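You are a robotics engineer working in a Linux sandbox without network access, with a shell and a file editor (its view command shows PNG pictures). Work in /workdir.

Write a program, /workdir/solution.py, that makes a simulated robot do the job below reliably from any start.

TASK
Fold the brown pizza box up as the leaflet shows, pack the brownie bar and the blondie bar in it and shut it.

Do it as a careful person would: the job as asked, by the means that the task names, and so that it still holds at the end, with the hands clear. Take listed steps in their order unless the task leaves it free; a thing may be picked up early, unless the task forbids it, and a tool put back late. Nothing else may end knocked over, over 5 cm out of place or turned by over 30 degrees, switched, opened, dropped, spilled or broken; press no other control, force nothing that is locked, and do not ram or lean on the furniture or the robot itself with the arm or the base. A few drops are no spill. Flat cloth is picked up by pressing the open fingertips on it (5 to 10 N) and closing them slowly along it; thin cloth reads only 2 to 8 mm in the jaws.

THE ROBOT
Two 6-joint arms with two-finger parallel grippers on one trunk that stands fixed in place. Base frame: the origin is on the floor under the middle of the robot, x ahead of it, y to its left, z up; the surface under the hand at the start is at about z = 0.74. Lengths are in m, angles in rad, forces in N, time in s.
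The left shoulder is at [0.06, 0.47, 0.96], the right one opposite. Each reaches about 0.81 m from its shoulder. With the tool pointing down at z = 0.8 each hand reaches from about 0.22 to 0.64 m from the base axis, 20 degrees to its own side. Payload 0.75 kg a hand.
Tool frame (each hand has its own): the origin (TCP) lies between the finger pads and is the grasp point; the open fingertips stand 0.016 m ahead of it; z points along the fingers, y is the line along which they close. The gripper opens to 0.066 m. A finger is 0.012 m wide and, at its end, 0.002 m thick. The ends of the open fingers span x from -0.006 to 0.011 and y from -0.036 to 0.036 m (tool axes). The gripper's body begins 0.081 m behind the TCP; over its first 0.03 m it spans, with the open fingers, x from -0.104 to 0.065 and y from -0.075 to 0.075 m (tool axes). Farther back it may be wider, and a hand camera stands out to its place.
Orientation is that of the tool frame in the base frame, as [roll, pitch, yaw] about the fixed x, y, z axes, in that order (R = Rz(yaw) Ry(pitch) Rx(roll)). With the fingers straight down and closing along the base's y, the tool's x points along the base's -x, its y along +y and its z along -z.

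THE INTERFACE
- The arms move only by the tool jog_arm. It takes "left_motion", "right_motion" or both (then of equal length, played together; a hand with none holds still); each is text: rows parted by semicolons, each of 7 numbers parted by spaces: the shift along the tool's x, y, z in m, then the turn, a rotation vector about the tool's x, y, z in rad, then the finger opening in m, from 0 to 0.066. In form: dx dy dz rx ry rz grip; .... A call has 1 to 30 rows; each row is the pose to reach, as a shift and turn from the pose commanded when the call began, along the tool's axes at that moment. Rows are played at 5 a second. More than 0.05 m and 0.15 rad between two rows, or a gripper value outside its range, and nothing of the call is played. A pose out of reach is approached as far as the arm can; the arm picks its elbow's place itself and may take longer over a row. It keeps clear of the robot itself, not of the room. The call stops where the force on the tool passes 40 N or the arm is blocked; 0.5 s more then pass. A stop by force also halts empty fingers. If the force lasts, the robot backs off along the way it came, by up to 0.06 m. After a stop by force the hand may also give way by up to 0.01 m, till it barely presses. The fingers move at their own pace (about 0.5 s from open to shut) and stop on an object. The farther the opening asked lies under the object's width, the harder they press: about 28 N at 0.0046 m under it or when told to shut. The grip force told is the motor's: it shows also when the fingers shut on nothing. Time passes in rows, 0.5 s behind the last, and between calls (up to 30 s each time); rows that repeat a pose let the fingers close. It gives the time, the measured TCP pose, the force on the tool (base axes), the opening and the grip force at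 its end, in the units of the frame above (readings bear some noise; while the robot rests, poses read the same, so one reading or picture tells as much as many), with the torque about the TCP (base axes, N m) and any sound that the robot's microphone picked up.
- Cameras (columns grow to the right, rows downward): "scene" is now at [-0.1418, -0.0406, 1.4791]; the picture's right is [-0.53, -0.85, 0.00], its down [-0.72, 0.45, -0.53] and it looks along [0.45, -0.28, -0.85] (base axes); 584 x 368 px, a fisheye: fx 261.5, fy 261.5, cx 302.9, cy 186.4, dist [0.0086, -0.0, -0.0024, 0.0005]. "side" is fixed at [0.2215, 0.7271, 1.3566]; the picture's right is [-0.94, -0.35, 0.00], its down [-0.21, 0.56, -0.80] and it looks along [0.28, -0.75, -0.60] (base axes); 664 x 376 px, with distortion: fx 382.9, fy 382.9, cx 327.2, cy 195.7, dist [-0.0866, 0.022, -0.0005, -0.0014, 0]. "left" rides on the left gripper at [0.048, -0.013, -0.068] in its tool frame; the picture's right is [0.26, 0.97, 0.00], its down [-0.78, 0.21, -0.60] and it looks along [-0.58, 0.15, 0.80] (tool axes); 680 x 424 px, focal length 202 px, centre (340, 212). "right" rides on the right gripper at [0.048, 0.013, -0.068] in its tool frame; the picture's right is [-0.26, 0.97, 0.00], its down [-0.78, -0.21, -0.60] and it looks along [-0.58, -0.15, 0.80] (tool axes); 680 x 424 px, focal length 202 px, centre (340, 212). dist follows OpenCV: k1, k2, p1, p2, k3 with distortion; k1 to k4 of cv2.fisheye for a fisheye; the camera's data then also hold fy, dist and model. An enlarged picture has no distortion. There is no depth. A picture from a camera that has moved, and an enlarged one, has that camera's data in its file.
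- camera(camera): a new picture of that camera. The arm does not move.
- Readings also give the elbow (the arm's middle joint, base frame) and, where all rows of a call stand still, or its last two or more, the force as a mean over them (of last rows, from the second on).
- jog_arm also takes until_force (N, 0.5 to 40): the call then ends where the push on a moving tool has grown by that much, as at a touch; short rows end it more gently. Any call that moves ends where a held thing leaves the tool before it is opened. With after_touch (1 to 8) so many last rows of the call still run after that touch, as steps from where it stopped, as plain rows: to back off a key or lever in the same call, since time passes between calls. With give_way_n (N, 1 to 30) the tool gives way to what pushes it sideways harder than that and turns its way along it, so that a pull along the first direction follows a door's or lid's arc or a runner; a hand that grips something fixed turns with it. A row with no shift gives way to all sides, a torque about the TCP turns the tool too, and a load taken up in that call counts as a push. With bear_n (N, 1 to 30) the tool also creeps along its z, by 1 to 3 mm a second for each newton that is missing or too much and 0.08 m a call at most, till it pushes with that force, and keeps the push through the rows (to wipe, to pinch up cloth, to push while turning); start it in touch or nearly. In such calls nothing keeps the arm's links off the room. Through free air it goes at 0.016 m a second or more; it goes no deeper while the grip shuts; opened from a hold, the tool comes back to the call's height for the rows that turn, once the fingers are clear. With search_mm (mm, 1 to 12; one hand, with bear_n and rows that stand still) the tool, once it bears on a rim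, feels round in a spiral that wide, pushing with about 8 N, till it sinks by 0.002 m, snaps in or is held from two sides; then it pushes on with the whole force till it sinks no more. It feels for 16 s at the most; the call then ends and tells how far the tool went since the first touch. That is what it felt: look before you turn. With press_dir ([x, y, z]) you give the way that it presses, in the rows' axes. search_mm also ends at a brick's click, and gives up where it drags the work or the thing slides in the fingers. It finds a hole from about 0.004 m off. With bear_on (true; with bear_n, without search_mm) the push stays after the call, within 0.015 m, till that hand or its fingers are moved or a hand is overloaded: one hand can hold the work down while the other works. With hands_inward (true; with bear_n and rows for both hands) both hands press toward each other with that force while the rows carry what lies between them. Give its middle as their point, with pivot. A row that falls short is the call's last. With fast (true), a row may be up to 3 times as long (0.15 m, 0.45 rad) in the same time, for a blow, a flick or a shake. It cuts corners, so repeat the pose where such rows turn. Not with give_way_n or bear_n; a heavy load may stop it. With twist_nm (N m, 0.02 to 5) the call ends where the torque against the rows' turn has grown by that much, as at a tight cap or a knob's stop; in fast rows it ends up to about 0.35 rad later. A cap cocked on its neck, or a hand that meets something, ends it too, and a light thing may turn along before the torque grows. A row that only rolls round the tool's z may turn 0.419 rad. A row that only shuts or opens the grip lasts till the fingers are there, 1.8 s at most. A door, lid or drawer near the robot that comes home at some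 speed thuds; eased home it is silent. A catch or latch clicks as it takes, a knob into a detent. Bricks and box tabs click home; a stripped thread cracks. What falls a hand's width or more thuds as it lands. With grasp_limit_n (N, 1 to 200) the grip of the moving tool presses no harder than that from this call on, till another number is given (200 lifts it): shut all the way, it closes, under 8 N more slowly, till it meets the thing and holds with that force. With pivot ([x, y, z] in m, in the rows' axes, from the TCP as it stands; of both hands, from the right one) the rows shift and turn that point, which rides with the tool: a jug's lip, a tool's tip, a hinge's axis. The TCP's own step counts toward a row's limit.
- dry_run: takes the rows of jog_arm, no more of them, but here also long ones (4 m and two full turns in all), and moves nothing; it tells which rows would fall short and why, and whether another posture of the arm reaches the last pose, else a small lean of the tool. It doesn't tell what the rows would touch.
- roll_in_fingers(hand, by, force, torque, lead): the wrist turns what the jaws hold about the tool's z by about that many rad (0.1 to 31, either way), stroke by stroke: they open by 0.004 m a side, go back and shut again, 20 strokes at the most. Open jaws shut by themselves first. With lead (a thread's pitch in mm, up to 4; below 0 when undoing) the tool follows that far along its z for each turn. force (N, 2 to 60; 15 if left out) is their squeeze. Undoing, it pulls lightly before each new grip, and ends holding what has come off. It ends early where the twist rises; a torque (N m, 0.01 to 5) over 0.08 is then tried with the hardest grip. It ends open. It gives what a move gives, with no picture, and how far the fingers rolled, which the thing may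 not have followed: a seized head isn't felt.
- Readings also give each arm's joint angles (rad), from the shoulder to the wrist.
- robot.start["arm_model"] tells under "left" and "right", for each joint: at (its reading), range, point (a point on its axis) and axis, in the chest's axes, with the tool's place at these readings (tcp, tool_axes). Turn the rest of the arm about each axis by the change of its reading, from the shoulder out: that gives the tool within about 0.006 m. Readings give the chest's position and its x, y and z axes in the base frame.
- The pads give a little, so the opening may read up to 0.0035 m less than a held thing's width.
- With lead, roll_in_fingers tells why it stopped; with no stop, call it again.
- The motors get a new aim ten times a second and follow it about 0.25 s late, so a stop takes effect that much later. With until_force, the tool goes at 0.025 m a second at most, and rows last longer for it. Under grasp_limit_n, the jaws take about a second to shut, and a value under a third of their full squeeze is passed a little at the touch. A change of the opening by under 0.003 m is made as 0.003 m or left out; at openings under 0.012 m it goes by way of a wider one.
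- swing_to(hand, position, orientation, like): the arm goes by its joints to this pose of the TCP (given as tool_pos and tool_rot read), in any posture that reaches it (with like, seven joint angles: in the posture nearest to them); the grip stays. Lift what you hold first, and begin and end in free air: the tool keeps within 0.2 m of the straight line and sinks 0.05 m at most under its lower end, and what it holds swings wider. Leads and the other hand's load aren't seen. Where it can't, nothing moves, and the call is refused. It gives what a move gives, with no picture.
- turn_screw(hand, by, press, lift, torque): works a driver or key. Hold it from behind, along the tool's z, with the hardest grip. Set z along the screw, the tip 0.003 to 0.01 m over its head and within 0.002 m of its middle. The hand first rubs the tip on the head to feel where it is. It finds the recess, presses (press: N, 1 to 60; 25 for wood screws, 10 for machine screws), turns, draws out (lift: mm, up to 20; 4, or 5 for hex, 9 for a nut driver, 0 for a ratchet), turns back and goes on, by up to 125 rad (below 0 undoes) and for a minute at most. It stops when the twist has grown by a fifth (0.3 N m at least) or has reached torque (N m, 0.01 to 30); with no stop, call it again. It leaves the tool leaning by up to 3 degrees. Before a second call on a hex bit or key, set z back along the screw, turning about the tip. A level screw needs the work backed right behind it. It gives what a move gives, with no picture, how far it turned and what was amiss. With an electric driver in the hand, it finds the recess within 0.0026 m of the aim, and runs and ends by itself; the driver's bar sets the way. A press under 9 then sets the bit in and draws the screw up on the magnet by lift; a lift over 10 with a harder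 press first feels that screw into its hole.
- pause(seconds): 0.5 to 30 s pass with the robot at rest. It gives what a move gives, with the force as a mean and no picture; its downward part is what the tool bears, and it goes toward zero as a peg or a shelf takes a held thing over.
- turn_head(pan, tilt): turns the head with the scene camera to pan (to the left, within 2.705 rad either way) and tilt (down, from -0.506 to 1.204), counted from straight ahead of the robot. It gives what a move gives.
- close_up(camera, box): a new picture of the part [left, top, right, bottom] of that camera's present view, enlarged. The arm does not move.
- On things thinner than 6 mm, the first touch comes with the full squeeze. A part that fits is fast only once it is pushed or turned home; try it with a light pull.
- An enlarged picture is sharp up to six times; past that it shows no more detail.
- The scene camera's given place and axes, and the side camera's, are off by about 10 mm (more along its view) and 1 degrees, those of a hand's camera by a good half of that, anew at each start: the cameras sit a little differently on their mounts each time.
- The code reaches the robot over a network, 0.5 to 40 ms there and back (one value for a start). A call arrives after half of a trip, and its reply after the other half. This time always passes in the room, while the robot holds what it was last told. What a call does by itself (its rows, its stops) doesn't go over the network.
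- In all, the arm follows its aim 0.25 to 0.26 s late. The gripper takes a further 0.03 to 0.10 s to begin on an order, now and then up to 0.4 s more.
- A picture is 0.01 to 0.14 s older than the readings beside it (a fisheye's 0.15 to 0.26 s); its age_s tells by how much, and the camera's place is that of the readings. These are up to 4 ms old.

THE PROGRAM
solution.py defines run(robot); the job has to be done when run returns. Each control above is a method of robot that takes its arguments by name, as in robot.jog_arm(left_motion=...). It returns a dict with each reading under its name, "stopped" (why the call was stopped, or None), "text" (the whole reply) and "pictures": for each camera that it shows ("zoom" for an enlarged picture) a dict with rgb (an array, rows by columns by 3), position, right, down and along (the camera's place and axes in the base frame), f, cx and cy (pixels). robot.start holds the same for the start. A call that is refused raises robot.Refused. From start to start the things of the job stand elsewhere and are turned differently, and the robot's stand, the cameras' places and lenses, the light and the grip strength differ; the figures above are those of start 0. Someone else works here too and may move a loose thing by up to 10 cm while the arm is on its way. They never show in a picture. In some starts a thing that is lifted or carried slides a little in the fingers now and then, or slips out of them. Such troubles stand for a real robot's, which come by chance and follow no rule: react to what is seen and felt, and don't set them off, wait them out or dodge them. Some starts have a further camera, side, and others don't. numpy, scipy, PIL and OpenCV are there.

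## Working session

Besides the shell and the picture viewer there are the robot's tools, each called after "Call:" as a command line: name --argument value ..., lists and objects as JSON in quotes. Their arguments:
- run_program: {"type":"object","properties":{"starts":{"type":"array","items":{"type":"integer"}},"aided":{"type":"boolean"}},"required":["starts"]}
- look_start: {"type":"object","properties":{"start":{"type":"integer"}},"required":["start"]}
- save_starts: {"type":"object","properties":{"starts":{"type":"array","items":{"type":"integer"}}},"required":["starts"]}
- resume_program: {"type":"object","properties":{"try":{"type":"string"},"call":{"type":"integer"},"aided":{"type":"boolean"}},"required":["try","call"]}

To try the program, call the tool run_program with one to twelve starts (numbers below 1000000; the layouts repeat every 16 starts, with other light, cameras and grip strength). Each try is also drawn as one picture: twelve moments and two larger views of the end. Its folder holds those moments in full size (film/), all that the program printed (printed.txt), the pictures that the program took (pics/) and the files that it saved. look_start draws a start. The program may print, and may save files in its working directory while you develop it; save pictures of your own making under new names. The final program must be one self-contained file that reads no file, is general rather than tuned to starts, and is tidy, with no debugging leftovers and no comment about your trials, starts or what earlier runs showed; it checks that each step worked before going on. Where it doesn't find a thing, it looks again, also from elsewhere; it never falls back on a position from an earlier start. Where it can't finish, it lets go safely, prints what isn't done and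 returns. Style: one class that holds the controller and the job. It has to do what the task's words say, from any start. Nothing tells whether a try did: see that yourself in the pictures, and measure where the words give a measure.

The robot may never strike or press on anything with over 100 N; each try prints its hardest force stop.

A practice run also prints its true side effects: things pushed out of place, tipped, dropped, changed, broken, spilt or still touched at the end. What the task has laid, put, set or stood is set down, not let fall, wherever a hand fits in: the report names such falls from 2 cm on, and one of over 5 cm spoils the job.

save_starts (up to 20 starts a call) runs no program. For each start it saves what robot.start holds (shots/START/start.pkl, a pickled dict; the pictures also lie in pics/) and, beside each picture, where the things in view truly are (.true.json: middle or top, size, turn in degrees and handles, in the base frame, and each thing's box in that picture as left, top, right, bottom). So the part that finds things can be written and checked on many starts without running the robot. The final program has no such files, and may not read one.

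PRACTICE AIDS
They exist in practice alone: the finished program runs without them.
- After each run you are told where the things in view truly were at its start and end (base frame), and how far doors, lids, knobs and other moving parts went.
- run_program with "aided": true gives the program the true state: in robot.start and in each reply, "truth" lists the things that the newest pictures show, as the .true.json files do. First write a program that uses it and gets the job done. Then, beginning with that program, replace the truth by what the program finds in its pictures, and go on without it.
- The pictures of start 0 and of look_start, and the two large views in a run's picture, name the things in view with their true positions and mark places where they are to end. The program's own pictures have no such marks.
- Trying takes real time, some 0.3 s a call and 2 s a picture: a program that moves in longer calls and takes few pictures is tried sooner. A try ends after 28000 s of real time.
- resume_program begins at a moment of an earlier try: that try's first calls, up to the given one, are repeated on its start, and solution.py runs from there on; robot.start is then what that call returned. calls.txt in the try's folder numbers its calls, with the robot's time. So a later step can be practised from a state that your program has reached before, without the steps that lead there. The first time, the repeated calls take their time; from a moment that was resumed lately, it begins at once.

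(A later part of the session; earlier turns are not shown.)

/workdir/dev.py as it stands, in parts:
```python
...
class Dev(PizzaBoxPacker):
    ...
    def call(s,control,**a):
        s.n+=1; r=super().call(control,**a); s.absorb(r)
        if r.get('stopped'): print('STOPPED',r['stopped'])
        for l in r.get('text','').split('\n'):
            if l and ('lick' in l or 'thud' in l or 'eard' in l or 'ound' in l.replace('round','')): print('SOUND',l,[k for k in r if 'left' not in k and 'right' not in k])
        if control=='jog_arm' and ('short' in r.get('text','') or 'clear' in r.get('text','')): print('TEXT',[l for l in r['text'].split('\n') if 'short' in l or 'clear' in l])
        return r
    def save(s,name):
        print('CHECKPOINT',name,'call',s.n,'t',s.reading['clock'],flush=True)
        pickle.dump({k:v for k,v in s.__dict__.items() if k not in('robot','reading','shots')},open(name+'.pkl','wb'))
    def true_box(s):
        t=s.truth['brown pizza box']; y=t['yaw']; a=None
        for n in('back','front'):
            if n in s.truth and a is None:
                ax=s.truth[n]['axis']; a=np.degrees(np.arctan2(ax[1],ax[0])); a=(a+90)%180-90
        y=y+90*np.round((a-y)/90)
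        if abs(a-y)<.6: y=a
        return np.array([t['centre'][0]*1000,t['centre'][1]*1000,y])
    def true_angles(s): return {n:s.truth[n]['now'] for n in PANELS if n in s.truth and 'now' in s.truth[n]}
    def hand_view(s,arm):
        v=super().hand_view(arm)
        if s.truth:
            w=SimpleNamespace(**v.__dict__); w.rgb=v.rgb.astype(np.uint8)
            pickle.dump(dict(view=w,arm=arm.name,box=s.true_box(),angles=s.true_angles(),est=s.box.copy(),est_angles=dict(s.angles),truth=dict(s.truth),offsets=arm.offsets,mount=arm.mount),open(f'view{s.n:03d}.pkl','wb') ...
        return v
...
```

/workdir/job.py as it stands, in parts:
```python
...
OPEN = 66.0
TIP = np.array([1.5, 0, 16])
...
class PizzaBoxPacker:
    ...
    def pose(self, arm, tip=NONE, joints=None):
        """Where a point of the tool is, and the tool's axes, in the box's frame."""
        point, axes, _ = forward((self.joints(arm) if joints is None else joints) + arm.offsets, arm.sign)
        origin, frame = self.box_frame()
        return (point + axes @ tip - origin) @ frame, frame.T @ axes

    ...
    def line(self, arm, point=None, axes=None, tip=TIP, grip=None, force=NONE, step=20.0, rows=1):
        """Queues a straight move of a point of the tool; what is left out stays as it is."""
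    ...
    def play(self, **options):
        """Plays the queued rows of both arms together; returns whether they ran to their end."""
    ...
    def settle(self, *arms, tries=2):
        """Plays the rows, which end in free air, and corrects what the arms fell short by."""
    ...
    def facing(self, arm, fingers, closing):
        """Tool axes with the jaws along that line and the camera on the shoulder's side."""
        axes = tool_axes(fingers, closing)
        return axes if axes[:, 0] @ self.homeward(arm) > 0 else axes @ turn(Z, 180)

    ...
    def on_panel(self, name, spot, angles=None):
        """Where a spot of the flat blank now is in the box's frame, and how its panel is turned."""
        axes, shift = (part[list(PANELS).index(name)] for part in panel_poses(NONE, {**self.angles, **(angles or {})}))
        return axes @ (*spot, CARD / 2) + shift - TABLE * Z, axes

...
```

```bash
cd /workdir && cat dev.py solution.py mock.py
```

```text
"""dev harness: truth, checkpoints"""
import pickle,sys,time,os,traceback
from job import *
np.set_printoptions(precision=1,suppress=True,linewidth=220)
def nm(n):
    n=n.replace('brown pizza box ','').replace('left','near').replace('right','far').replace('lid wing','wing').replace('lid flap','flap')
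    return {'front wall':'front','wall top':'top','inner wall':'inner','back wall':'back'}.get(n,n)
SHORT=lambda n:''.join(w[0] for w in n.split()).upper() if ' ' in n else n
class Dev(PizzaBoxPacker):
    d=np.zeros(3)
    def __init__(s,robot,state=None):
        s.mock=(type(robot).__name__=='Mock'); s.n=0; s.truth={}; s.shots=[]; s.shown={}
        super().__init__(robot); s.absorb(robot.start)
        if state:
            s.__dict__.update(pickle.load(open('/workdir/runs/'+state+'.pkl','rb'))); s.shown={}; s.absorb(robot.start); s.mock=(type(robot).__name__=='Mock')
            if s.mock:
                for a in s.arms: robot.put(a.name,a.sent)
                s.reading=robot.st
            s.n0=s.n
    def resync(s):
        for a in s.arms: a.aim=s.joints(a); a.sent=a.aim-JOINT_SAG; a.force=NONE; a.grip=1000*s.reading[a.name+'_grip_width']
        if not s.mock: s.angles.update(s.true_angles())
    def absorb(s,r):
        for t in r.get('truth') or []: s.truth[nm(t['name'])]=t
    def call(s,control,**a):
        s.n+=1; r=super().call(control,**a); s.absorb(r)
        if r.get('stopped'): print('STOPPED',r['stopped'])
        for l in r.get('text','').split('\n'):
            if l and ('lick' in l or 'thud' in l or 'eard' in l or 'ound' in l.replace('round','')): print('SOUND',l,[k for k in r if 'left' not in k and 'right' not in k])
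        if control=='jog_arm' and ('short' in r.get('text','') or 'clear' in r.get('text','')): print('TEXT',[l for l in r['text'].split('\n') if 'short' in l or 'clear' in l])
        return r
    def save(s,name):
        print('CHECKPOINT',name,'call',s.n,'t',s.reading['clock'],flush=True)
        pickle.dump({k:v for k,v in s.__dict__.items() if k not in('robot','reading','shots')},open(name+'.pkl','wb'))
    def true_box(s):
        t=s.truth['brown pizza box']; y=t['yaw']; a=None
        for n in('back','front'):
            if n in s.truth and a is None:
                ax=s.truth[n]['axis']; a=np.degrees(np.arctan2(ax[1],ax[0])); a=(a+90)%180-90
        y=y+90*np.round((a-y)/90)
        if abs(a-y)<.6: y=a
        return np.array([t['centre'][0]*1000,t['centre'][1]*1000,y])
    def true_angles(s): return {n:s.truth[n]['now'] for n in PANELS if n in s.truth and 'now' in s.truth[n]}
    def hand_view(s,arm):
        v=super().hand_view(arm)
        if s.truth:
            w=SimpleNamespace(**v.__dict__); w.rgb=v.rgb.astype(np.uint8)
            pickle.dump(dict(view=w,arm=arm.name,box=s.true_box(),angles=s.true_angles(),est=s.box.copy(),est_angles=dict(s.angles),truth=dict(s.truth),offsets=arm.offsets,mount=arm.mount),open(f'view{s.n:03d}.pkl','wb'))
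        return v
    def fit(s,view,box,angles,spreads,reaches):
        if s.mock: return SimpleNamespace(view=view,box=s.box,angles=s.angles,good=np.ones(len(PANELS))*20,expected=np.ones(len(PANELS))*20,sure=True,score=1,doubt={k:1 for k in PANELS})
        return super().fit(view,box,angles,spreads,reaches)
    def queue(s,arm,joints,grip,force):
        super().queue(arm,joints,grip,force)
        if s.mock:
            from mock import cloud
            from scipy.spatial import cKDTree
            G=np.stack(np.meshgrid(np.arange(-142,143,6.),np.arange(-204,376,6.),[0.]),-1).reshape(-1,3); k=blank_panel(G).astype(int)-1; G,k=G[k>=0],k[k>=0]
            A,S=panel_poses(s.box,s.angles); P=np.einsum('nij,nj->ni',A[k],G)+S[k]
            d,i=cKDTree(P).query(cloud(joints+arm.offsets,arm.sign,grip,False)); j=d.argmin()
            if d[j]<12: print('WARN box',arm.name,list(PANELS)[k[i[j]]].replace(' ','_'),round(d[j]),s.robot.calls+1)
    def find_bar(s,view,name,*a):
        t=s.truth.get(name+' bar'); tr=t and np.array([*np.array(t['centre'][:2])*1000,t['yaw']])
        if s.mock: return a[0] if a[1]==150 else tr
        p=super().find_bar(view,name,*a)
        if t and p is not None: print('   true-seen',tr-p)
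        return p
    def holds_bar(s,arm): return s.mock or super().holds_bar(arm)
    def find_fingers(s,*a):
        if not s.mock: return super().find_fingers(*a)
    def interpret(s,view,ranges,slack):
        if s.mock:
            seen=s.__dict__.setdefault('mseen',set()); s.angles.update({k:(lo+hi)/2 if lo or k in seen else 0 for k,(lo,hi) in ranges.items()}); seen|=set(ranges)
        return super().interpret(view,ranges,slack)
    def note_fit(s,view,fit,ranges,slack):
        if not s.mock: pickle.dump((ranges,slack),open(f'args{s.n:03d}.pkl','wb'))
        o=[f'  fit#{s.n} {fit.good.sum():.0f}/{fit.expected.sum():.0f}','' if fit.sure else 'UNSURE','dbox',fit.box-s.box]
        if s.truth:
            A=s.true_angles(); o+=['true-fit',s.true_box()-fit.box,' '.join(f'{SHORT(k)}:{fit.angles[k]:.0f}/{A[k]:.0f}' for k in A if abs(fit.angles[k]-A[k])>2.5 or abs(fit.angles[k]-s.angles[k])>1)]
        print(*o,flush=True)
    def note(s,tag,arm=None,tip=TIP,goal=None):
        o=[tag]
        if arm is not None:
            p=s.pose(arm,tip)[0]; o+=[p] if goal is None else ['err',p-goal]
        if s.truth:
            A=s.true_angles(); o.append(' '.join(f'{SHORT(k)}={v:.0f}' for k,v in A.items() if abs(v-s.shown.get(k,0))>1.5))
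            s.shown.update({k:v for k,v in A.items() if abs(v-s.shown.get(k,0))>1.5})
            d=s.true_box()-s.box
            if abs(d-s.d).max()>1.0: o+=['BOX',d]; s.d=d
            if s.truth['brown pizza box'].get('tilt'): o+=['TILT',s.truth['brown pizza box']['tilt']]
        print(*o,flush=True)
import sys; sys.path.insert(0,'/workdir')
from dev import *
def run(robot):
    J=s=Dev(robot,'043_start4/swung')
    stop, arm = s.left, s.right
    def flap(lid, angle):
        point, axes = s.on_panel('flap', (0, 352), {'lid': lid, 'flap': angle})
        return point - 1.5 * axes[:, 2]
    def show(tag):
        A=s.true_angles() if s.truth and not s.mock else {}
        if A: print(tag,'tip',s.pose(arm,TIP)[0],[A[k] for k in ('back','lid','flap')],s.true_box()-s.box,s.reading['clock'])
    s.line(arm, np.array([0, -135.0, 45])); s.line(arm, np.array([0, -135.0, 130])); s.line(arm, flap(64, 25))
    s.settle(arm, tries=1)
    s.line(arm, flap(64, 55), step=5); s.line(arm, flap(66, 68), step=4); s.play(); show('landed')
    s.line(stop, np.array([0, 50.0, 105]), step=10); s.line(stop, np.array([0, 125.0, 70])); s.line(stop, np.array([0, 115.0, 38]))
    s.settle(stop, tries=1); show('off')
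    s.line(stop, np.array([0, 96.5, 38]), force=-1.5 * V, step=4); s.play(); show('backed')
    for angle in (78,85,88,91,94,97,100,104,110):
        s.line(arm, flap(66, angle), force=2 * V); s.play(); show(angle)
        if angle in (85,94): s.hand_view(arm); s.call('pause',seconds=3); show('paused')
"""kinematic dry run of solution.py: python3 mock.py START [STATE]"""
import sys,pickle,runpy,json,glob
from job import *
def cloud(q,sg,g=66,fingers=True):
    P,R,_=forward(q,sg)
    def bx(lo,hi,st=14): return np.stack(np.meshgrid(*[np.linspace(a,b,int((b-a)/st)+2) for a,b in zip(lo,hi)]),-1).reshape(-1,3)
    pts=[bx((-104,-22,-135),(0,22,-81)),bx((-35,-75,-135),(35,75,-81)),bx((-25,-30,-200),(25,30,-135)),bx((35,-28 if sg>0 else -2,-100),(66,2 if sg>0 else 28,-64))]
    if fingers: pts+=[np.array([((6.2+.206*t if x>0 else -3.3-.377*t),k*(g/2+y*(2.9+t*.435)),16-t) for t in range(0,97,6) for x in(-1,1) for y in(0,1)]) for k in(-1,1)]
    return np.vstack(pts)@R.T+P
class Mock:
    mock=True
    class Refused(Exception): pass
    def __init__(s,n):
        s.start=pickle.load(open(f'/workdir/shots/{n%16}/start.pkl','rb'))
        s.start['truth']=[t for f in glob.glob(f'/workdir/shots/{n%16}/pics/*.true.json') for t in json.load(open(f))['things']]
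        s.st=dict(s.start); s.t=0; s.cmd={}; s.calls=0
    def put(s,h,q,g=None):
        sg=1 if h=='left' else -1
        s.cmd[h]=q; P,Q,_=forward(q+JOINT_SAG,sg); s.st=dict(s.st)
        s.st[h+'_tool_pos']=P/1000; s.st[h+'_tool_rot']=Rotation.from_matrix(Q).as_euler('xyz'); s.st[h+'_joint angles']=np.insert(q+JOINT_SAG,2,0)
        if g is not None: s.st[h+'_grip_width']=g
    def jog_arm(s,**k):
        s.calls+=1; path={}
        for h,sg in(('left',1),('right',-1)):
            if h+'_motion' not in k: continue
            q=s.cmd.get(h,np.delete(s.st[h+'_joint angles'],2)-JOINT_SAG); p,R,_=forward(q,sg); pr=np.zeros(7)
            rows=k[h+'_motion'].split(';')
            for row in rows:
                x=np.array(row.split(),float)
                assert np.linalg.norm(x[:3]-pr[:3])<.05 and np.linalg.norm(spin_of(spin(pr[3:6]).T@spin(x[3:6])))<.15,'row too long'
                pr=x; P,Q=p+R@x[:3]*1000,R@spin(x[3:6]); q2=inverse(P,Q,sg,q)
                if abs(q2-q).max()>.3: print('FAST JOINT',h,np.round(q2-q,2),s.calls)
                if abs(q2[4])<.25 or q2[2]<.4: print('WARN posture',h,np.round(q2,2),s.calls)
                q=q2; path.setdefault(h,[]).append((q+JOINT_SAG,x[6]*1000))
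            s.put(h,q,x[6])
        from scipy.spatial import cKDTree
        worst=999; plate=999
        for i in range(len(rows)):
            C=[cloud(*((path[h][i][0],sg,path[h][i][1]) if h in path else (np.delete(s.st[h+'_joint angles'],2),sg,s.st[h+'_grip_width']*1000))) for h,sg in(('left',1),('right',-1))]
            worst=min(worst,cKDTree(C[0]).query(C[1])[0].min()); A=np.vstack(C)
            plate=min(plate,np.hypot(np.maximum(A[:,0]-180,0),np.maximum(A[:,2]-833,0)).min())
        if worst<25: print('WARN hands',round(worst),s.calls)
        if plate<15: print('WARN plate',round(plate),s.calls)
        s.t+=len(rows)*.2+.5; s.st['clock']=s.t; s.st['stopped']=None; return s.st
    def __getattr__(s,n):
        def f(**k):
            s.t+=k.get('seconds',0); s.calls+=1; return s.st
        return f
if __name__=='__main__':
    import io,contextlib,os
    m=Mock(int(sys.argv[1])); f=io.StringIO(); os.chdir('/workdir/tmp')
    try:
        with contextlib.redirect_stdout(f): runpy.run_path('/workdir/solution.py')['run'](m)
    finally: print(*list({(l[:12],l.split()[-1]):l for l in f.getvalue().split('\n') if 'FAST' in l or 'WARN' in l}.values())[:14],'time %.0f calls %d'%(m.t,m.calls),sep='\n')
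```

```bash
cd /workdir && sed -n 310,372p job.py
```

```text
            for arm in moving:
                rows, arm.rows = (arm.rows + arm.rows[-1:] * count)[:count], arm.rows[count:]
                start, start_axes, _ = forward(arm.sent, arm.sign)
                texts = []
                for arm.sent, grip in rows:
                    point, axes, _ = forward(arm.sent, arm.sign)
                    row = (*(point - start) @ start_axes / 1000, *spin_of(start_axes.T @ axes),
                           np.clip(grip, 0, OPEN) / 1000)
                    texts.append(' '.join(f'{value:.6f}' for value in row))
                motions[arm.name + '_motion'] = '; '.join(texts)
            if self.call('jog_arm', **motions, **options)['stopped']:
                for arm in self.arms:
                    arm.aim, arm.rows, arm.force, arm.way = self.joints(arm), [], NONE, np.zeros(6)
                    arm.sent = arm.aim - JOINT_SAG
                return False
        return True

    def settle(self, *arms, tries=2):
        """Plays the rows, which end in free air, and corrects what the arms fell short by."""
        goals = [arm.aim for arm in arms]
        pending = list(zip(arms, goals))
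        for _ in range(tries):
            for arm, goal in pending:
                self.queue(arm, goal, arm.grip, NONE)
            self.play()
            for arm, _ in pending:
                reached = self.joints(arm)
                arm.sent, arm.aim = arm.sent + reached - arm.aim, reached
            pending = [(arm, goal) for arm, goal in pending
                       if np.linalg.norm(self.pose(arm, TIP)[0] - self.pose(arm, TIP, goal)[0]) > 1.5]
            if not pending:
                break

    def facing(self, arm, fingers, closing):
        """Tool axes with the jaws along that line and the camera on the shoulder's side."""
        axes = tool_axes(fingers, closing)
        return axes if axes[:, 0] @ self.homeward(arm) > 0 else axes @ turn(Z, 180)

    def homeward(self, arm):
        """The level direction from the box to an arm's shoulder, in the box's frame."""
        origin, frame = self.box_frame()
        return unit((np.array([60, 470 * arm.sign, TABLE]) - origin) @ frame)

    def rise(self, arm, height):
        point = self.pose(arm, TIP, arm.aim)[0]
        if point[2] < height:
            self.line(arm, point + Z * (height - point[2]))

    def skyline(self, first, last):
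        """How high the box stands near the way between two points."""
        axes, shifts = (part[EDGES.panel] for part in panel_poses(NONE, self.angles))
        points = np.einsum('nij,nj->ni', axes, EDGES.place) + shifts
        gaps = np.linalg.norm(points[:, None, :2] - np.linspace(first, last, 12)[:, :2], axis=2).min(1)
        return np.max(points[gaps < 70, 2], initial=TABLE) - TABLE

    def travel(self, arm, point, axes, tip=TIP, grip=None, height=90):
        """Queues a move up, over the box and down to a pose."""
        if height >= 90:
            height = max(height, self.skyline(self.pose(arm, TIP, arm.aim)[0], point) + 35)
        self.rise(arm, height)
        self.swing(arm, point + Z * max(0, height - point[2]), axes, tip, grip)
        self.line(arm, point, axes, tip)
```

```bash
cd /workdir && sed -n 620,930p job.py
```

```text
            for back, aside, height, lean, roll in ((40, 0, 190, 0, 0), (90, 50, 130, 15, 40), (30, -60, 120, 15, -40),
                                                    (120, -30, 110, 30, -20), (0, 40, 100, 25, 10), (130, 0, 120, -5, 0)):
                axes = self.facing(arm, -Z * cos(lean) - home * sin(lean), np.cross(Z, home)) @ turn(Z, roll)
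                self.swing(arm, centre + back * home + aside * np.cross(Z, home) + height * Z, axes, grip=OPEN)
                self.settle(arm, tries=1)
                views.append(self.hand_view(arm))
            self.park(arm)
            self.play()
            fingers[arm.name] = self.find_fingers(arm, views)
            for view in views:
                view.place, view.axes = self.camera_pose(arm, view.joints, arm.offsets, arm.mount)
                fit = self.fit(view, self.box, self.angles, {'box': (0, 0, 0), 'camera': (25, 4)}, (40, 30, 20, 12, 6, 3, 2))
                self.note(f'{fit.good.sum()} of {fit.expected.sum()}')
                if fit.sure:
                    sights[arm.name].append((view.joints, (fit.view.place - origin) @ frame, frame.T @ fit.view.axes))
        return sights, fingers

    def interpret(self, view, ranges, slack):
        """The best fit of the box to a view, with the named folds anywhere in their ranges."""
        spreads = {'box': (slack, slack, slack / 3), 'camera': (2, 0.4),
                   **{name: 3 for name, angle in self.angles.items() if angle}, **{name: 10 for name in ranges}}
        best = self.fit(view, self.box, self.angles, spreads, (3 * slack, 1.5 * slack, 4, 2))
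        for name, (low, high) in ranges.items():
            fits = [self.fit(view, best.box, {**best.angles, name: angle}, spreads, (8, 4, 2))
                    for angle in np.linspace(low, high, 2 + int(high - low) // 14)]
            best = max(best, *fits, key=lambda fit: fit.score)
        return best

    def locate(self, arm, ranges=None, slack=5):
        view = self.hand_view(arm)
        fit = self.interpret(view, ranges or {}, slack)
        self.note_fit(view, fit, ranges, slack)
        if fit.sure:
            moved = fit.view.place - view.place + 100 * (fit.view.axes - view.axes)[:, 2]
            self.box, self.angles = fit.box - (*moved[:2], 0), fit.angles
        return fit

    def look(self, arm, ranges=None, slack=5, height=130):
        home = self.homeward(arm)
        self.travel(arm, 50 * home + height * Z, self.facing(arm, -Z - 0.15 * home, np.cross(Z, home)), grip=OPEN)
        self.settle(arm, tries=1)
        return self.locate(arm, ranges, slack)

    def drag(self, goal):
        for arm, v in zip(self.arms, (130, -130)):
            self.hold(arm, 0, v, (0, 0.1 * arm.sign), force=6)
        start, holds = self.box, [self.pose(arm, TIP, arm.aim) for arm in self.arms]
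        steps = int(max(np.linalg.norm(goal[:2] - start[:2]) / 6, abs(goal[2] - start[2]) / 1.5)) + 1
        for part in np.arange(1, steps + 1) / steps:
            self.box = start + (goal - start) * part
            for arm, (point, axes) in zip(self.arms, holds):
                way = unit(point - self.pose(arm, TIP, arm.aim)[0])
                self.queue(arm, self.solve(arm, point - axes @ TIP, axes), 0, 2.5 * way - 6 * Z)
        for arm in self.arms:
            self.let_go(arm)
        self.park(self.right)
        self.look(self.left, slack=12)

    # --------------------------------------------------------------- folding

    def hold(self, arm, u, v, lean, force=25, closing=U):
        """Presses the floor of the box on the table with shut fingers."""
        axes = self.facing(arm, -np.array([*lean, 1]), closing)
        self.travel(arm, np.array([u, v, 15.0]), axes, grip=0, height=15 if arm.force.any() else 90)
        self.settle(arm, tries=1)
        self.line(arm, np.array([u, v, 4.0]), step=6)
        self.line(arm, force=-force * Z)
        self.play()

    def let_go(self, arm, height=90):
        self.line(arm, rows=2)
        self.rise(arm, height)

    def hook(self, arm, inward, lean):
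        """Tool axes and fingertip corner for catching an edge with the inside of the outer finger."""
        along = np.cross(Z, inward)
        along = along * np.sign(along @ self.homeward(arm))
        skew = unit(inward - 0.25 * along)
        fingers = unit(-Z * cos(lean) - np.cross(np.cross(skew, along), skew) * sin(lean) + 0.11 * skew)
        axes = self.facing(arm, fingers, unit(skew + 0.11 * Z))
        return axes, np.array([6.2 if axes[2, 0] < 0 else -3.3, -np.sign(axes[:, 1] @ inward) * OPEN / 2, 16])

    def catch(self, arm, edge, inward, corner, push):
        """Slides a fingertip over the table against a flat panel's edge and presses on it, so that friction
        can lift the panel. Returns where the fingertip then is."""
        holder = self.other(arm)
        self.line(arm, edge - 8 * inward + 8 * Z, tip=corner, step=12)
        self.line(arm, edge - 8 * inward - 4 * Z, tip=corner, step=4)
        self.play()
        arm.aim = self.joints(arm)
        level = self.pose(arm, corner)[0][2] * Z
        self.note(f'level {level[2]:.1f}')
        self.line(arm, edge + 3 * inward + level, tip=corner, force=4 * inward - 2 * Z, step=2.5)
        self.play()
        self.note('caught', arm, corner, edge)
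        arm.aim = self.joints(arm)
        self.line(arm, force=push * inward - 2 * Z, rows=4)
        self.line(holder, force=holder.force[2] * Z - 0.5 * push * inward, rows=4)
        return self.pose(arm, corner)[0]

    def pry(self, arm, ranges, edge, inward, radius, lean):
        """Gets a flat panel off the table. Friction carries it up and leaves it ajar; a second, lighter
        stroke then has its edge on the face of the finger."""
        axes, corner = self.hook(arm, inward, lean)
        holder, pressing = self.other(arm), self.other(arm).force
        for attempt in range(7):
            spot, push = edge + np.cross(Z, inward) * 5 * (attempt % 3), 14.0 + min(attempt, 3)
            outside = spot - 8 * inward
            self.travel(arm, outside + 55 * Z, axes, corner, OPEN, height=55 if attempt else 90)
            self.settle(arm, tries=1)
            self.locate(arm, ranges)
            if sum(self.angles[name] for name in ranges) > 15:
                return
            start = self.catch(arm, spot, inward, corner, push)
            for rise in (1, 2, 3.5, 5.5, 8, 11, 14, 17, 20, 23):
                angle = np.degrees(np.arcsin(rise / radius))
                goal = start + radius * (1 - cos(angle)) * inward + rise * Z
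                self.line(arm, goal, tip=corner, force=push * (cos(angle) * inward - sin(angle) * Z) + min(3, rise / 8) * Z)
            self.play()
            self.note('lift', arm, corner, goal)
            self.line(holder, force=pressing - 2 * inward, rows=3)
            self.line(arm, goal + 2 * Z, tip=corner, rows=3)
            self.line(arm, outside + goal[2] * Z, tip=corner)
            self.line(arm, outside, tip=corner, step=8)
            self.line(arm, edge + 2 * inward, tip=corner, step=5)
            for angle in np.arange(8, 69, 6):
                goal = edge + (radius * (1 - cos(angle)) + 2) * inward + max(0, radius * sin(angle) - 9) * Z
                self.line(arm, goal, tip=corner, force=np.interp(angle, (25, 70), (7, 2)) * inward, step=6)
            self.play()
            self.note('scoop', arm, corner, goal)
            self.line(holder, force=pressing)
            self.line(arm, outside + goal[2] * Z, tip=corner)
        raise Unfinished('a panel would not come off the table')

    def pry_side(self, which, arm):
        sign = SIDES[which]
        v = 25 + 25 * sign
        self.hold(self.other(arm), -70 * sign, v, (-0.05 - 0.27 * sign, 0.08 - 0.55 * sign), force=30)
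        self.pry(arm, {which + ' side': (0, 45)}, np.array([143.0 * sign, v, 0]), -sign * U, 52, 23 + 9 * sign)

    def crease_side(self, which, arm, peak=141):
        """Bends a side wall far over and holds it there, so that it springs back to about upright."""
        sign, name = SIDES[which], which + ' side'
        inward, hinge = -sign * U, np.array([91.0 * sign, 62 * arm.sign, CARD / 2])
        axes, corner = self.hook(arm, inward, 23 + 9 * sign)

        def wall(angle, radius=38):
            return hinge + radius * (sin(angle) * Z - cos(angle) * inward) - sin(angle) * inward - cos(angle) * Z

        self.hover(arm, wall(15, 62) + 50 * Z, axes, corner, OPEN)
        self.line(arm, wall(15, 60), axes, corner)
        for angle in np.linspace(30, 125, 12):
            self.line(arm, wall(angle), tip=corner)
        self.settle(arm, tries=1)
        self.note('125', arm, corner, wall(125))
        self.line(arm, wall(peak), tip=corner, rows=3)
        self.settle(arm, tries=3)
        self.call('pause', seconds=4)
        self.note('peak', arm, corner, wall(peak))
        self.line(arm, wall(105), tip=corner)
        self.line(arm, wall(60, 42), tip=corner)
        self.rise(arm, 90)
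        self.settle(arm, tries=1)
        self.locate(arm, {name: (65, 100), which + ' front ear': (-30, 0), which + ' back ear': (-30, 0)})

    def raise_sides(self):
        self.pry_side('near', self.right)
        self.stand_by(self.left)
        self.pry_side('far', self.left)
        self.hold(self.right, -20, -70, (-0.12, -0.4))
        self.crease_side('far', self.left)
        self.stand_by(self.right)
        self.hold(self.left, 45, 70, (-0.05, 0.55))
        self.crease_side('near', self.right)

    def stand_by(self, arm):
        """Takes a hand up and back toward its shoulder, out of the other's way."""
        home = self.homeward(arm)
        self.travel(arm, np.array([20, 200 * arm.sign, 140.0]), self.facing(arm, -Z - 0.15 * home, U), grip=arm.grip)
        self.play()

    def on_panel(self, name, spot, angles=None):
        """Where a spot of the flat blank now is in the box's frame, and how its panel is turned."""
        axes, shift = (part[list(PANELS).index(name)] for part in panel_poses(NONE, {**self.angles, **(angles or {})}))
        return axes @ (*spot, CARD / 2) + shift - TABLE * Z, axes

    def hover(self, arm, point, axes, tip=TIP, grip=None, ranges=None):
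        """Goes to a place near the work and finds the box anew from there."""
        self.travel(arm, point, axes, tip, grip)
        self.settle(arm, tries=1)
        return self.locate(arm, ranges)

    def pinch_fold(self, arm, name, spot, fingers, camera, peak, seconds=4):
        """Pinches a panel at a spot and bends it over its hinge, so that it springs back to 0.6 of that."""
        def grasp(angle, back=0):
            point, axes = self.on_panel(name, spot, {name: angle})
            return point - back * (axes @ jaws)[:, 2], axes @ jaws

        jaws = tool_axes(fingers, np.cross(fingers, camera))
        self.hover(arm, *grasp(self.angles[name], 55), grip=36)
        start = self.angles[name]
        self.line(arm, *grasp(start), step=12)
        self.line(arm, grip=0)
        self.line(arm, rows=3)
        for angle in np.linspace(start, peak, int(peak - start) // 6 + 1):
            self.line(arm, *grasp(angle))
        self.play()
        self.call('pause', seconds=seconds)
        self.note('peak', arm, TIP, grasp(peak)[0])
        for angle in np.linspace(peak, 0.6 * peak, 10):
            self.line(arm, *grasp(angle))
        self.line(arm, grip=OPEN / 2)
        self.line(arm, rows=2)
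        self.line(arm, *grasp(0.6 * peak, 60), grip=OPEN)
        self.settle(arm, tries=1)
        self.locate(arm, {name: (0.4 * peak, 0.7 * peak)})

    def fold_ear(self, which, end, peak):
        arm, sign = self.right if end == 'front' else self.left, SIDES[which]
        self.pinch_fold(arm, f'{which} {end} ear', (119 * sign, 127 * arm.sign), -sign * U, sign * arm.sign * V, peak)

    def raise_front(self):
        arm = self.right
        self.hold(self.left, 15, 70, (-0.05, 0.55))
        self.pry(arm, {'inner': (0, 40), 'front': (0, 25), 'top': (0, 20)}, np.array([15, -202.3, 0]), V, 54, 8)
        self.save('pried')
        axes = self.facing(arm, -Z + 0.55 * V, V)
        corner = TIP - V * np.sign(axes[1, 1]) * OPEN / 2
        self.line(arm, np.array([0, -215.0, 50]), axes, corner)
        self.line(arm, np.array([0, -212.0, 5]), tip=corner, step=10)
        self.line(arm, np.array([0, -178.0, 7]), tip=corner, step=8)
        for angle in range(12, 91, 6):
            self.line(arm, np.array([0, -95.5 - 72 * cos(angle), 72 * sin(angle)]), tip=corner, force=V * angle / 70)
            if angle % 30 == 0:
                self.play()
                self.note(f'front {angle}', arm, corner)
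        self.settle(arm, tries=1)
        self.call('pause', seconds=3)
        self.note('front up', arm, corner)
        self.line(arm, np.array([0, -135.0, 65]), tip=corner)
        self.line(arm, np.array([0, -185.0, 65]), tip=corner)
        self.rise(arm, 125)
        self.settle(arm, tries=1)
        self.locate(arm, {'front': (35, 65), 'inner': (0, 40), 'top': (0, 20)})

    def roll_inner_wall(self):
        """One finger pushes the inner wall up and over while the other comes down behind the front wall."""
        arm, crease = self.right, np.array([55, -92.3, 55])

        def place(angle):
            press = cos(angle) * V - sin(angle) * Z
            finger = crease + 38 * (sin(angle) * V + cos(angle) * Z) - press * np.interp(angle, (0, 90, 180), (8, 2, 3))
            tilt = np.interp(angle, (60, 120), (15, 0))
            grip = np.clip((finger[1] + np.interp(angle, (0, 30, 130, 170), (96, 106, 106, 99))) / cos(tilt), 0, OPEN)
            return dict(point=finger - (V * cos(tilt) + Z * sin(tilt)) * grip / 2, grip=grip,
                        axes=self.facing(arm, sin(tilt) * V - cos(tilt) * Z, V),
                        force=press * np.interp(angle, (100, 130), (1, 0)))

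        self.swing(arm, np.array([55, -185.0, 135]), place(0)['axes'], grip=0)
        self.line(arm, np.array([55, -185.0, 60]))
        self.settle(arm, tries=1)
        for angle in range(45, 90, 9):
            self.line(arm, np.array([55, -103 - 88 * cos(angle), 88 * sin(angle)]), force=V)
        for angle in range(0, 171, 10):
            self.line(arm, **place(angle), rows=2)
        self.play()
        self.line(arm, np.array([55, -92.5, 18]), grip=0, rows=4)
        self.line(arm, rows=4)
        self.play()
        self.note('pinch', arm)

    def press_tabs(self):
        """Presses on top of the lightly pinched double wall until its tabs sit in their slots."""
        arm, spot = self.left, np.array([-65, -88, 57.0])
        self.let_go(arm)
        self.line(self.right, rows=4)
        self.play(grasp_limit_n=3)
        self.travel(arm, spot + 18 * Z, self.facing(arm, np.array([0.3, -0.4, -1]), U), grip=0, height=110)
        self.settle(arm)
        self.line(arm, spot, step=5)
        self.line(arm, force=-30 * Z)
        self.line(arm, rows=3)
        self.play()
        self.note('pressed', arm)
        self.line(self.right, grip=OPEN, rows=3)
        self.play(grasp_limit_n=200)
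        self.let_go(arm)
        self.rise(self.right, 90)
        self.play()

    def fold_back_ears(self):
        self.stand_by(self.left)
        for which, sign in SIDES.items():
            self.clamp(-68 * sign)
            self.fold_ear(which, 'back', 150)
            self.stand_by(self.left)
            self.unclamp()

    def clamp(self, u):
        """Holds the box down by its front wall with the right hand."""
        arm = self.right
        self.travel(arm, np.array([u, -92.3, 33]), self.facing(arm, -Z, V), grip=40)
        self.settle(arm)
        self.line(arm, grip=0, rows=4)
        self.line(arm, force=-15 * Z)
        self.play()

    def unclamp(self):
        self.line(self.right, rows=2)
        self.line(self.right, grip=40, rows=4)
        self.rise(self.right, 90)
```

```bash
cd /workdir && sed -n 930,1223p job.py
```

```text
        self.rise(self.right, 90)

    def pry_lid(self):
        """Lifts the flat lid by friction on the flap's edge, so far that it stays ajar."""
        arm, edge = self.left, np.array([0, 374.3, 0])
        axes, corner = self.hook(arm, -V, 8)
        for attempt in range(7):
            self.hover(arm, edge + 40 * V + 130 * Z, axes, corner, OPEN, {'lid': (0, 35), 'back': (0, 20), 'flap': (0, 45)})
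            if self.on_panel('flap', edge[:2])[0][2] > 15:
                return
            self.hover(arm, edge + 8 * V + 45 * Z, axes, corner)
            start = self.catch(arm, edge + 5 * (attempt % 3) * U, -V, corner, 13)
            for angle in (0.3, 0.6, 1, 1.5, 2.2, 3, 4, 5, *range(7, 30, 2), *range(30, 52, 3)):
                along = cos(angle) * V + sin(angle) * Z
                self.line(arm, start + 227.6 * (along - V), tip=corner, force=-np.interp(angle, (30, 50), (13, 6)) * along)
            self.play()
            self.note('up', arm, corner, start + 227.6 * (along - V))
            self.line(self.right, force=self.right.force[2] * Z)
            self.line(arm, rows=10)
            for angle, radius in ((42, 235), (33, 255), (28, 285)):
                self.line(arm, (0, 146.7, 0) + radius * (cos(angle) * V + sin(angle) * Z), tip=corner)
        raise Unfinished('the lid would not come off the table')

    def raise_back(self):
        """Takes the lid by its flap and pulls the back wall upright with it."""
        arm, ajar = self.left, self.angles['back'] + self.angles['lid']

        def grasp(back, away=0):
            lid, flap = (np.interp(back, (0, 40, 90), angles) for angles in ((ajar, 8, 10), (50 - ajar, 15, -20)))
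            point, axes = self.on_panel('flap', (0, 350), {'back': back, 'lid': lid, 'flap': flap})
            return point + away * axes[:, 1], self.facing(arm, -axes[:, 1], axes[:, 2])

        axes = grasp(0)[1]
        lower = TIP - V * np.sign(axes[2, 1]) * 20
        outside, under = (np.maximum(self.on_panel('flap', (0, v))[0] + shift, (-np.inf, 0, 2))
                          for v, shift in ((374, 14 * (V - Z)), (355, -9 * Z)))
        self.travel(arm, outside + 6 * Z, axes, lower, grip=40, height=outside[2] + 60)
        self.settle(arm, tries=1)
        self.line(arm, outside, tip=lower, step=4)
        self.line(arm, under, tip=lower, step=6)
        self.line(arm, *grasp(0), grip=0, rows=6)
        self.line(arm, rows=3)
        self.play()
        self.note('pinched', arm)
        for back in range(0, 91, 5):
            self.line(arm, *grasp(back), force=np.interp(back, (20, 70), (0, 6)) * (cos(back) * V + sin(back) * Z))
            if back % 30 == 0:
                self.play()
                self.note(f'back {back}', arm, TIP, grasp(back)[0])
        self.call('pause', seconds=4)
        self.note('held', arm)
        for back in range(85, 49, -5):
            self.line(arm, *grasp(back))
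        self.line(arm, grip=40, rows=3)
        self.line(arm, *grasp(50, 70), grip=OPEN)
        self.settle(arm, tries=1)
        self.angles.update(back=50, lid=0, flap=0)
        self.locate(arm, {'back': (0, 65), 'lid': (-10, 15), 'flap': (-10, 30)})

    def fold_wing(self, which, peak):
        sign = SIDES[which]
        self.pinch_fold(self.left, which + ' wing', (125 * sign, 299), -V - (0.3 * sign + 0.06) * U, sign * U, peak, 12)

    def fold_flap(self, peak):
        self.pinch_fold(self.left, 'flap', (0, 355), -V, -U, peak)

    # --------------------------------------------------------------- packing

    def limit_grip(self, arm, newtons):
        self.play()
        self.line(arm)
        self.play(grasp_limit_n=newtons)

    def in_box(self, place):
        """A place and turn on the table as a point and axes in the box's frame."""
        origin, frame = self.box_frame()
        return (np.array([*place[:2], TABLE]) - origin) @ frame, turn(Z, place[2] - self.box[2])

    def spot_bar(self, name):
        """Finds a bar with the scene camera."""
        for pan, tilt in ((None, None), (-0.35, 0.95), (0.35, 0.95), (0.05, 0.95)):
            if pan is not None:
                for arm in self.arms:
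                    self.park(arm)
                self.play()
                self.call('turn_head', pan=pan, tilt=tilt)
            self.call('pause', seconds=0.5)
            place = self.find_bar(self.scene_view(), name, WORK, 600, 4)
            if place is not None:
                return place
        raise Unfinished(f'the {name} bar is nowhere to be seen')

    def comfortable(self, arm, point, axes):
        """Whether a hand can come down to a pose with a bent arm and wrist, clear of the robot's plate."""
        origin, frame = self.box_frame()
        point, axes = origin + frame @ (point - axes @ TIP), frame @ axes
        corners = point + HAND @ axes.T
        postures = np.array([inverse(point + up * Z, axes, arm.sign, UPRIGHT) for up in (0, 75)])
        return ((postures > JOINT_LOW + (0.1, 0.1, 0.24, 0.1, 2.2, 0.15)).all() and (postures < JOINT_HIGH - 0.12).all()
                and ((corners[:, 0] > PLATE[0] + 15) | (corners[:, 2] > PLATE[1] + 8)).all())

    def plan_move(self, place, goals):
        """The most upright way to take a bar to one of the goals: the arm, its tool's axes in the bar's
        frame at either end, and the goal."""
        leans = itertools.product((9, 0, 18, 22, 26, -9, -18), (0, 6, -6, 12, -12), (0, 4, -4, 8, -8, 12, -12))
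        leans = sorted(leans, key=lambda lean: abs(lean[0] - 5) + 4 * abs(lean[1]) + 1.5 * abs(lean[2]))
        point, axes = self.in_box(place)
        for goal, (along, *asides), arm in itertools.product(goals, leans, (self.right, self.left)):
            first, last = (tool_axes((sin(along), sin(aside), -cos(along)), V) for aside in asides)
            end, end_axes = self.in_box(goal)
            for take in (first, turn(Z, 180) @ first):
                if self.comfortable(arm, point + 8 * Z, axes @ take) and self.comfortable(arm, end + 8 * Z, end_axes @ last):
                    return SimpleNamespace(arm=arm, take=take, put=last, goal=goal)
        raise Unfinished('a bar is out of reach')

    def holds_bar(self, arm):
        return 43 < 1000 * self.reading[arm.name + '_grip_width'] < 57

    def pick_bar(self, name, goals):
        """Grips a bar gently across its middle and lifts it; returns the plan for moving it."""
        place, height, arm = self.spot_bar(name), 80, None
        for _ in range(12):
            if height > 40:
                plan = self.plan_move(place, goals)
                if arm and arm is not plan.arm:
                    self.park(arm)
                    self.play()
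            point, axes = self.in_box(place)
            self.travel(plan.arm, point + height * Z, axes @ plan.take, grip=OPEN, height=height if arm is plan.arm else 90)
            arm = plan.arm
            self.settle(arm)
            seen = self.find_bar(self.hand_view(arm), name, place, 180, 1.5)
            if seen is None:
                self.park(arm)
                self.play()
                place, height, arm = self.spot_bar(name), 80, None
                continue
            change = seen - place
            change[2] = (change[2] + 90) % 180 - 90
            place = place + change
            if np.linalg.norm(change) > (40 if height > 40 else 10):
                height = 80
            elif height > 40:
                height = 36
            elif self.grip_bar(arm, place, plan.take):
                return plan
            else:
                height = 80
        raise Unfinished(f'the {name} bar could not be picked up')

    def grip_bar(self, arm, place, grasp):
        point, axes = self.in_box(place)
        self.line(arm, point + 30 * Z, axes @ grasp)
        self.line(arm, point + 8 * Z, step=8)
        self.settle(arm)
        self.limit_grip(arm, 4)
        self.line(arm, grip=0)
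        self.line(arm, rows=6)
        self.play()
        self.note(f"gripped {self.reading[arm.name + '_grip_width']} {self.reading[arm.name + '_grip_force']}", arm, TIP, point)
        if self.holds_bar(arm):
            self.line(arm, point + 30 * Z, step=6)
            self.play()
        if not self.holds_bar(arm):
            self.line(arm, grip=OPEN, rows=3)
        return self.holds_bar(arm)

    def move_bar(self, name, goals):
        """Sets a bar down at one of the goals; returns where it is then seen, or None."""
        plan = self.pick_bar(name, goals)
        arm, (point, axes) = plan.arm, self.in_box(plan.goal)
        self.travel(arm, point + 70 * Z, axes @ plan.put, height=75)
        self.settle(arm, tries=1)
        if self.holds_bar(arm):
            self.line(arm, point + 24 * Z, step=12)
            self.settle(arm, tries=1)
            self.line(arm, point + (8 + 15 * abs(plan.put[1, 2])) * Z, step=4)
            self.line(arm, rows=2)
            self.play()
            self.note('down', arm, TIP, point)
        self.line(arm, grip=61, rows=4)
        self.line(arm, rows=2)
        self.rise(arm, 80)
        self.limit_grip(arm, 200)
        self.line(arm, grip=OPEN)
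        self.settle(arm, tries=1)
        self.locate(arm)
        seen = self.find_bar(self.hand_view(arm), name, plan.goal, 150, 1.5)
        self.park(arm)
        self.play()
        return seen

    def pack(self):
        slots = [42, -30]
        for name in BARS:
            for _ in range(3):
                seen = self.move_bar(name, [self.box + turn(Z, self.box[2]) @ (0, v, 0) for v in slots])
                if seen is not None:
                    point, axes = self.in_box(seen)
                    self.note(f'packed {point} {seen[2] - self.box[2]:.0f}')
                    if (abs(point[:2]) + abs(axes[:2, :2]) @ BAR[:2] / 2 < 80).all():
                        break
            else:
                raise Unfinished(f'the {name} bar is not in the box')
            slots = [max(slots, key=lambda v: abs(v - point[1]))]

    # -------------------------------------------------------------- shutting

    def behind_lid(self, along, back, lid):
        point, axes = self.on_panel('lid', (0, 146.7 + along), {'back': back, 'lid': lid})
        return point - 3 * axes[:, 2]

    def swing_lid(self):
        """Pushes the lid over from behind until its wings are in, while the right hand stops the box."""
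        arm, stop = self.left, self.right
        fold = self.behind_lid(182, self.angles['back'], self.angles['lid'])
        self.travel(arm, fold + 40 * V + 30 * Z, self.facing(arm, -V * sin(55) - Z * cos(55), U), grip=0)
        self.line(arm, fold + 14 * V - 30 * Z)
        self.travel(stop, np.array([0, -125.0, 60]), self.facing(stop, V * sin(52) - Z * cos(52), U), grip=OPEN)
        self.settle(arm, stop, tries=1)
        self.line(stop, np.array([0, -110.0, 26]))
        self.line(stop, np.array([0, -98.0, 26]), step=4)
        self.line(arm, fold - 12 * V - 24 * Z)
        for state in ((168, 40, 10), (168, 50, 12), (165, 60, 16), (160, 70, 22), (100, 76, 24), (52, 83, 26),
                      (54, 90, 30), (56, 91, 36), (60, 91, 45)):
            self.line(arm, self.behind_lid(*state), step=10)
        self.line(arm, rows=2)
        self.play()
        self.note('wings', arm, TIP, self.behind_lid(*state))
        for state in ((64, 91, 51), (68, 91, 57), (72, 90, 64)):
            self.line(arm, self.behind_lid(*state), step=6)
        self.play()
        self.note('swung', arm, TIP, self.behind_lid(*state))
        self.angles.update(back=90, lid=64)

    def tuck_flap(self):
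        """The right hand takes the lid over by its flap, bends that in and brings it down behind the
        front wall, while the left backs the box."""
        stop, arm = self.left, self.right

        def flap(lid, angle):
            point, axes = self.on_panel('flap', (0, 352), {'lid': lid, 'flap': angle})
            return point - 1.5 * axes[:, 2]

        self.line(arm, np.array([0, -135.0, 45]))
        self.line(arm, np.array([0, -135.0, 130]))
        self.line(arm, flap(64, 25))
        self.settle(arm, tries=1)
        self.line(arm, flap(64, 55), step=5)
        self.line(arm, flap(66, 68), step=4)
        self.play()
        self.note('landed', arm, TIP, flap(66, 68))
        self.line(stop, np.array([0, 50.0, 105]), step=10)
        self.line(stop, np.array([0, 125.0, 70]))
        self.line(stop, np.array([0, 115.0, 38]))
        self.settle(stop, tries=1)
        self.note('off')
        self.line(stop, np.array([0, 96.5, 38]), force=-1.5 * V, step=4)
        self.play()
        self.note('backed', stop)
        for lid, angle in ((66, 85), (66, 100), (67, 116), (72, 118), (77, 117), (81.5, 113)):
            self.line(arm, flap(lid, angle), force=2 * V, rows=3)
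            self.play()
            self.note(f'{lid} {angle}', arm, TIP, flap(lid, angle))
        self.line(arm, flap(82, 90), rows=4)
        self.line(arm, flap(82, 90) - 15 * V, step=5)
        self.line(arm, np.array([0, -150.0, 80]))
        self.line(stop, rows=8)
        self.line(stop, np.array([0, 130.0, 50]), step=6)
        self.play()
        self.note('released')
        self.line(arm, np.array([0, -170.0, 190]))
        self.angles.update(lid=80, flap=95)
        self.park(stop)
        self.play()
        self.note('off')
        self.look(arm, {'lid': (50, 90), 'back': (80, 90)}, height=190)

    def press_lid(self):
        arm = self.right
        spot = np.array([0, -62.0, 53])
        self.travel(arm, spot + 50 * Z, self.facing(arm, -Z, U), grip=OPEN)
        self.settle(arm, tries=1)
        self.line(arm, spot, step=5)
        self.settle(arm, tries=2)
        self.note('pressed', arm, TIP, spot)
        self.call('pause', seconds=4)
        self.rise(arm, 120)
        self.play()
        self.note('off')
        self.angles.update(lid=90, flap=90)
        self.look(arm, {'lid': (50, 90), 'back': (80, 90)}, height=170)
        self.call('pause', seconds=15)
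        self.note('later')
```

```bash
cd /workdir
cat > solution.py <<'EOF'
import sys; sys.path.insert(0,'/workdir')
from dev import *
def run(robot):
    J=s=Dev(robot,'043_start4/swung')
    stop, arm = s.left, s.right
    def jaws(lid, flap, above=0):
        upper, lower = (point - axes[:, 2] for point, axes in (s.on_panel(name, (0, v), {'lid': lid, 'flap': flap}) for name, v in (('lid', 294), ('flap', 357))))
        return dict(point=(upper + lower) / 2 + above * Z, axes=s.facing(arm, np.cross(upper - lower, U), upper - lower), grip=np.linalg.norm(upper - lower))
    def show(tag, goal=None):
        A=s.true_angles() if s.truth and not s.mock else {}
        if A: print(tag,'tip',s.pose(arm,TIP)[0]-(0 if goal is None else goal),[A[k] for k in ('back','lid','flap')],s.true_box()-s.box,'g',s.reading['right_grip_width'],s.reading['right_grip_force'],'L',s.pose(stop,TIP)[0])
    s.line(arm, np.array([0, -135.0, 45])); s.line(arm, np.array([0, -135.0, 130])); s.line(arm, **jaws(64, 64, 35))
    s.settle(arm, tries=1); s.hand_view(arm); show('over')
    s.line(arm, **jaws(64, 64, 8), step=10); s.line(arm, **jaws(68, 68), step=5); s.play(); show('landed', jaws(68, 68)['point'])
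    s.line(stop, np.array([0, 50.0, 105]), step=10); s.line(stop, np.array([0, 125.0, 70])); s.line(stop, np.array([0, 115.0, 38]))
    s.settle(stop, tries=1); show('off')
    s.line(stop, np.array([0, 96.5, 38]), force=-1.5 * V, step=4); s.play(); show('backed')
    s.save('backed')
    for st in ((68,85),(69,100),(70,115),(75,116),(80,115)):
        s.line(arm, **jaws(*st), force=2 * V, rows=4); s.play(); show(st, jaws(*st)['point'])
    s.hand_view(arm)
    upper = TIP + V * np.sign(s.pose(arm, TIP, arm.aim)[1][1, 1]) * arm.grip / 2
    point, axes = s.pose(arm, upper, arm.aim)
    s.line(arm, point - axes[:, 1] * np.sign(axes[1, 1]) * OPEN / 2, grip=OPEN, rows=5); s.play(); show('opened')
    s.save('tucked')
    upper = TIP + V * np.sign(axes[1, 1]) * OPEN / 2
    for z in (68, 60, 53):
        s.line(arm, np.array([0, -60.0, z]), tip=upper, step=4, force=-(3 if z<55 else 0)*Z); s.play(); show(z)
    s.call('pause', seconds=4); show('held')
    s.line(stop, rows=4); s.line(stop, np.array([0, 130.0, 50]), step=6); s.play(); show('left off')
    s.line(arm, np.array([0, -60.0, 70]), tip=upper, step=4); s.play(); show('up')
    s.call('pause', seconds=4); show('4 s')
    s.line(arm, np.array([0, -110.0, 130]), tip=upper); s.play(); show('away')
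    s.call('pause', seconds=15); show('15 s'); s.hand_view(arm)
EOF
python3 mock.py 4
```

```text
FAST JOINT right [ 0.   0.  -0.  -0.2  0.   0.3] 1
WARN box right flap 10 15
time 51 calls 22
```

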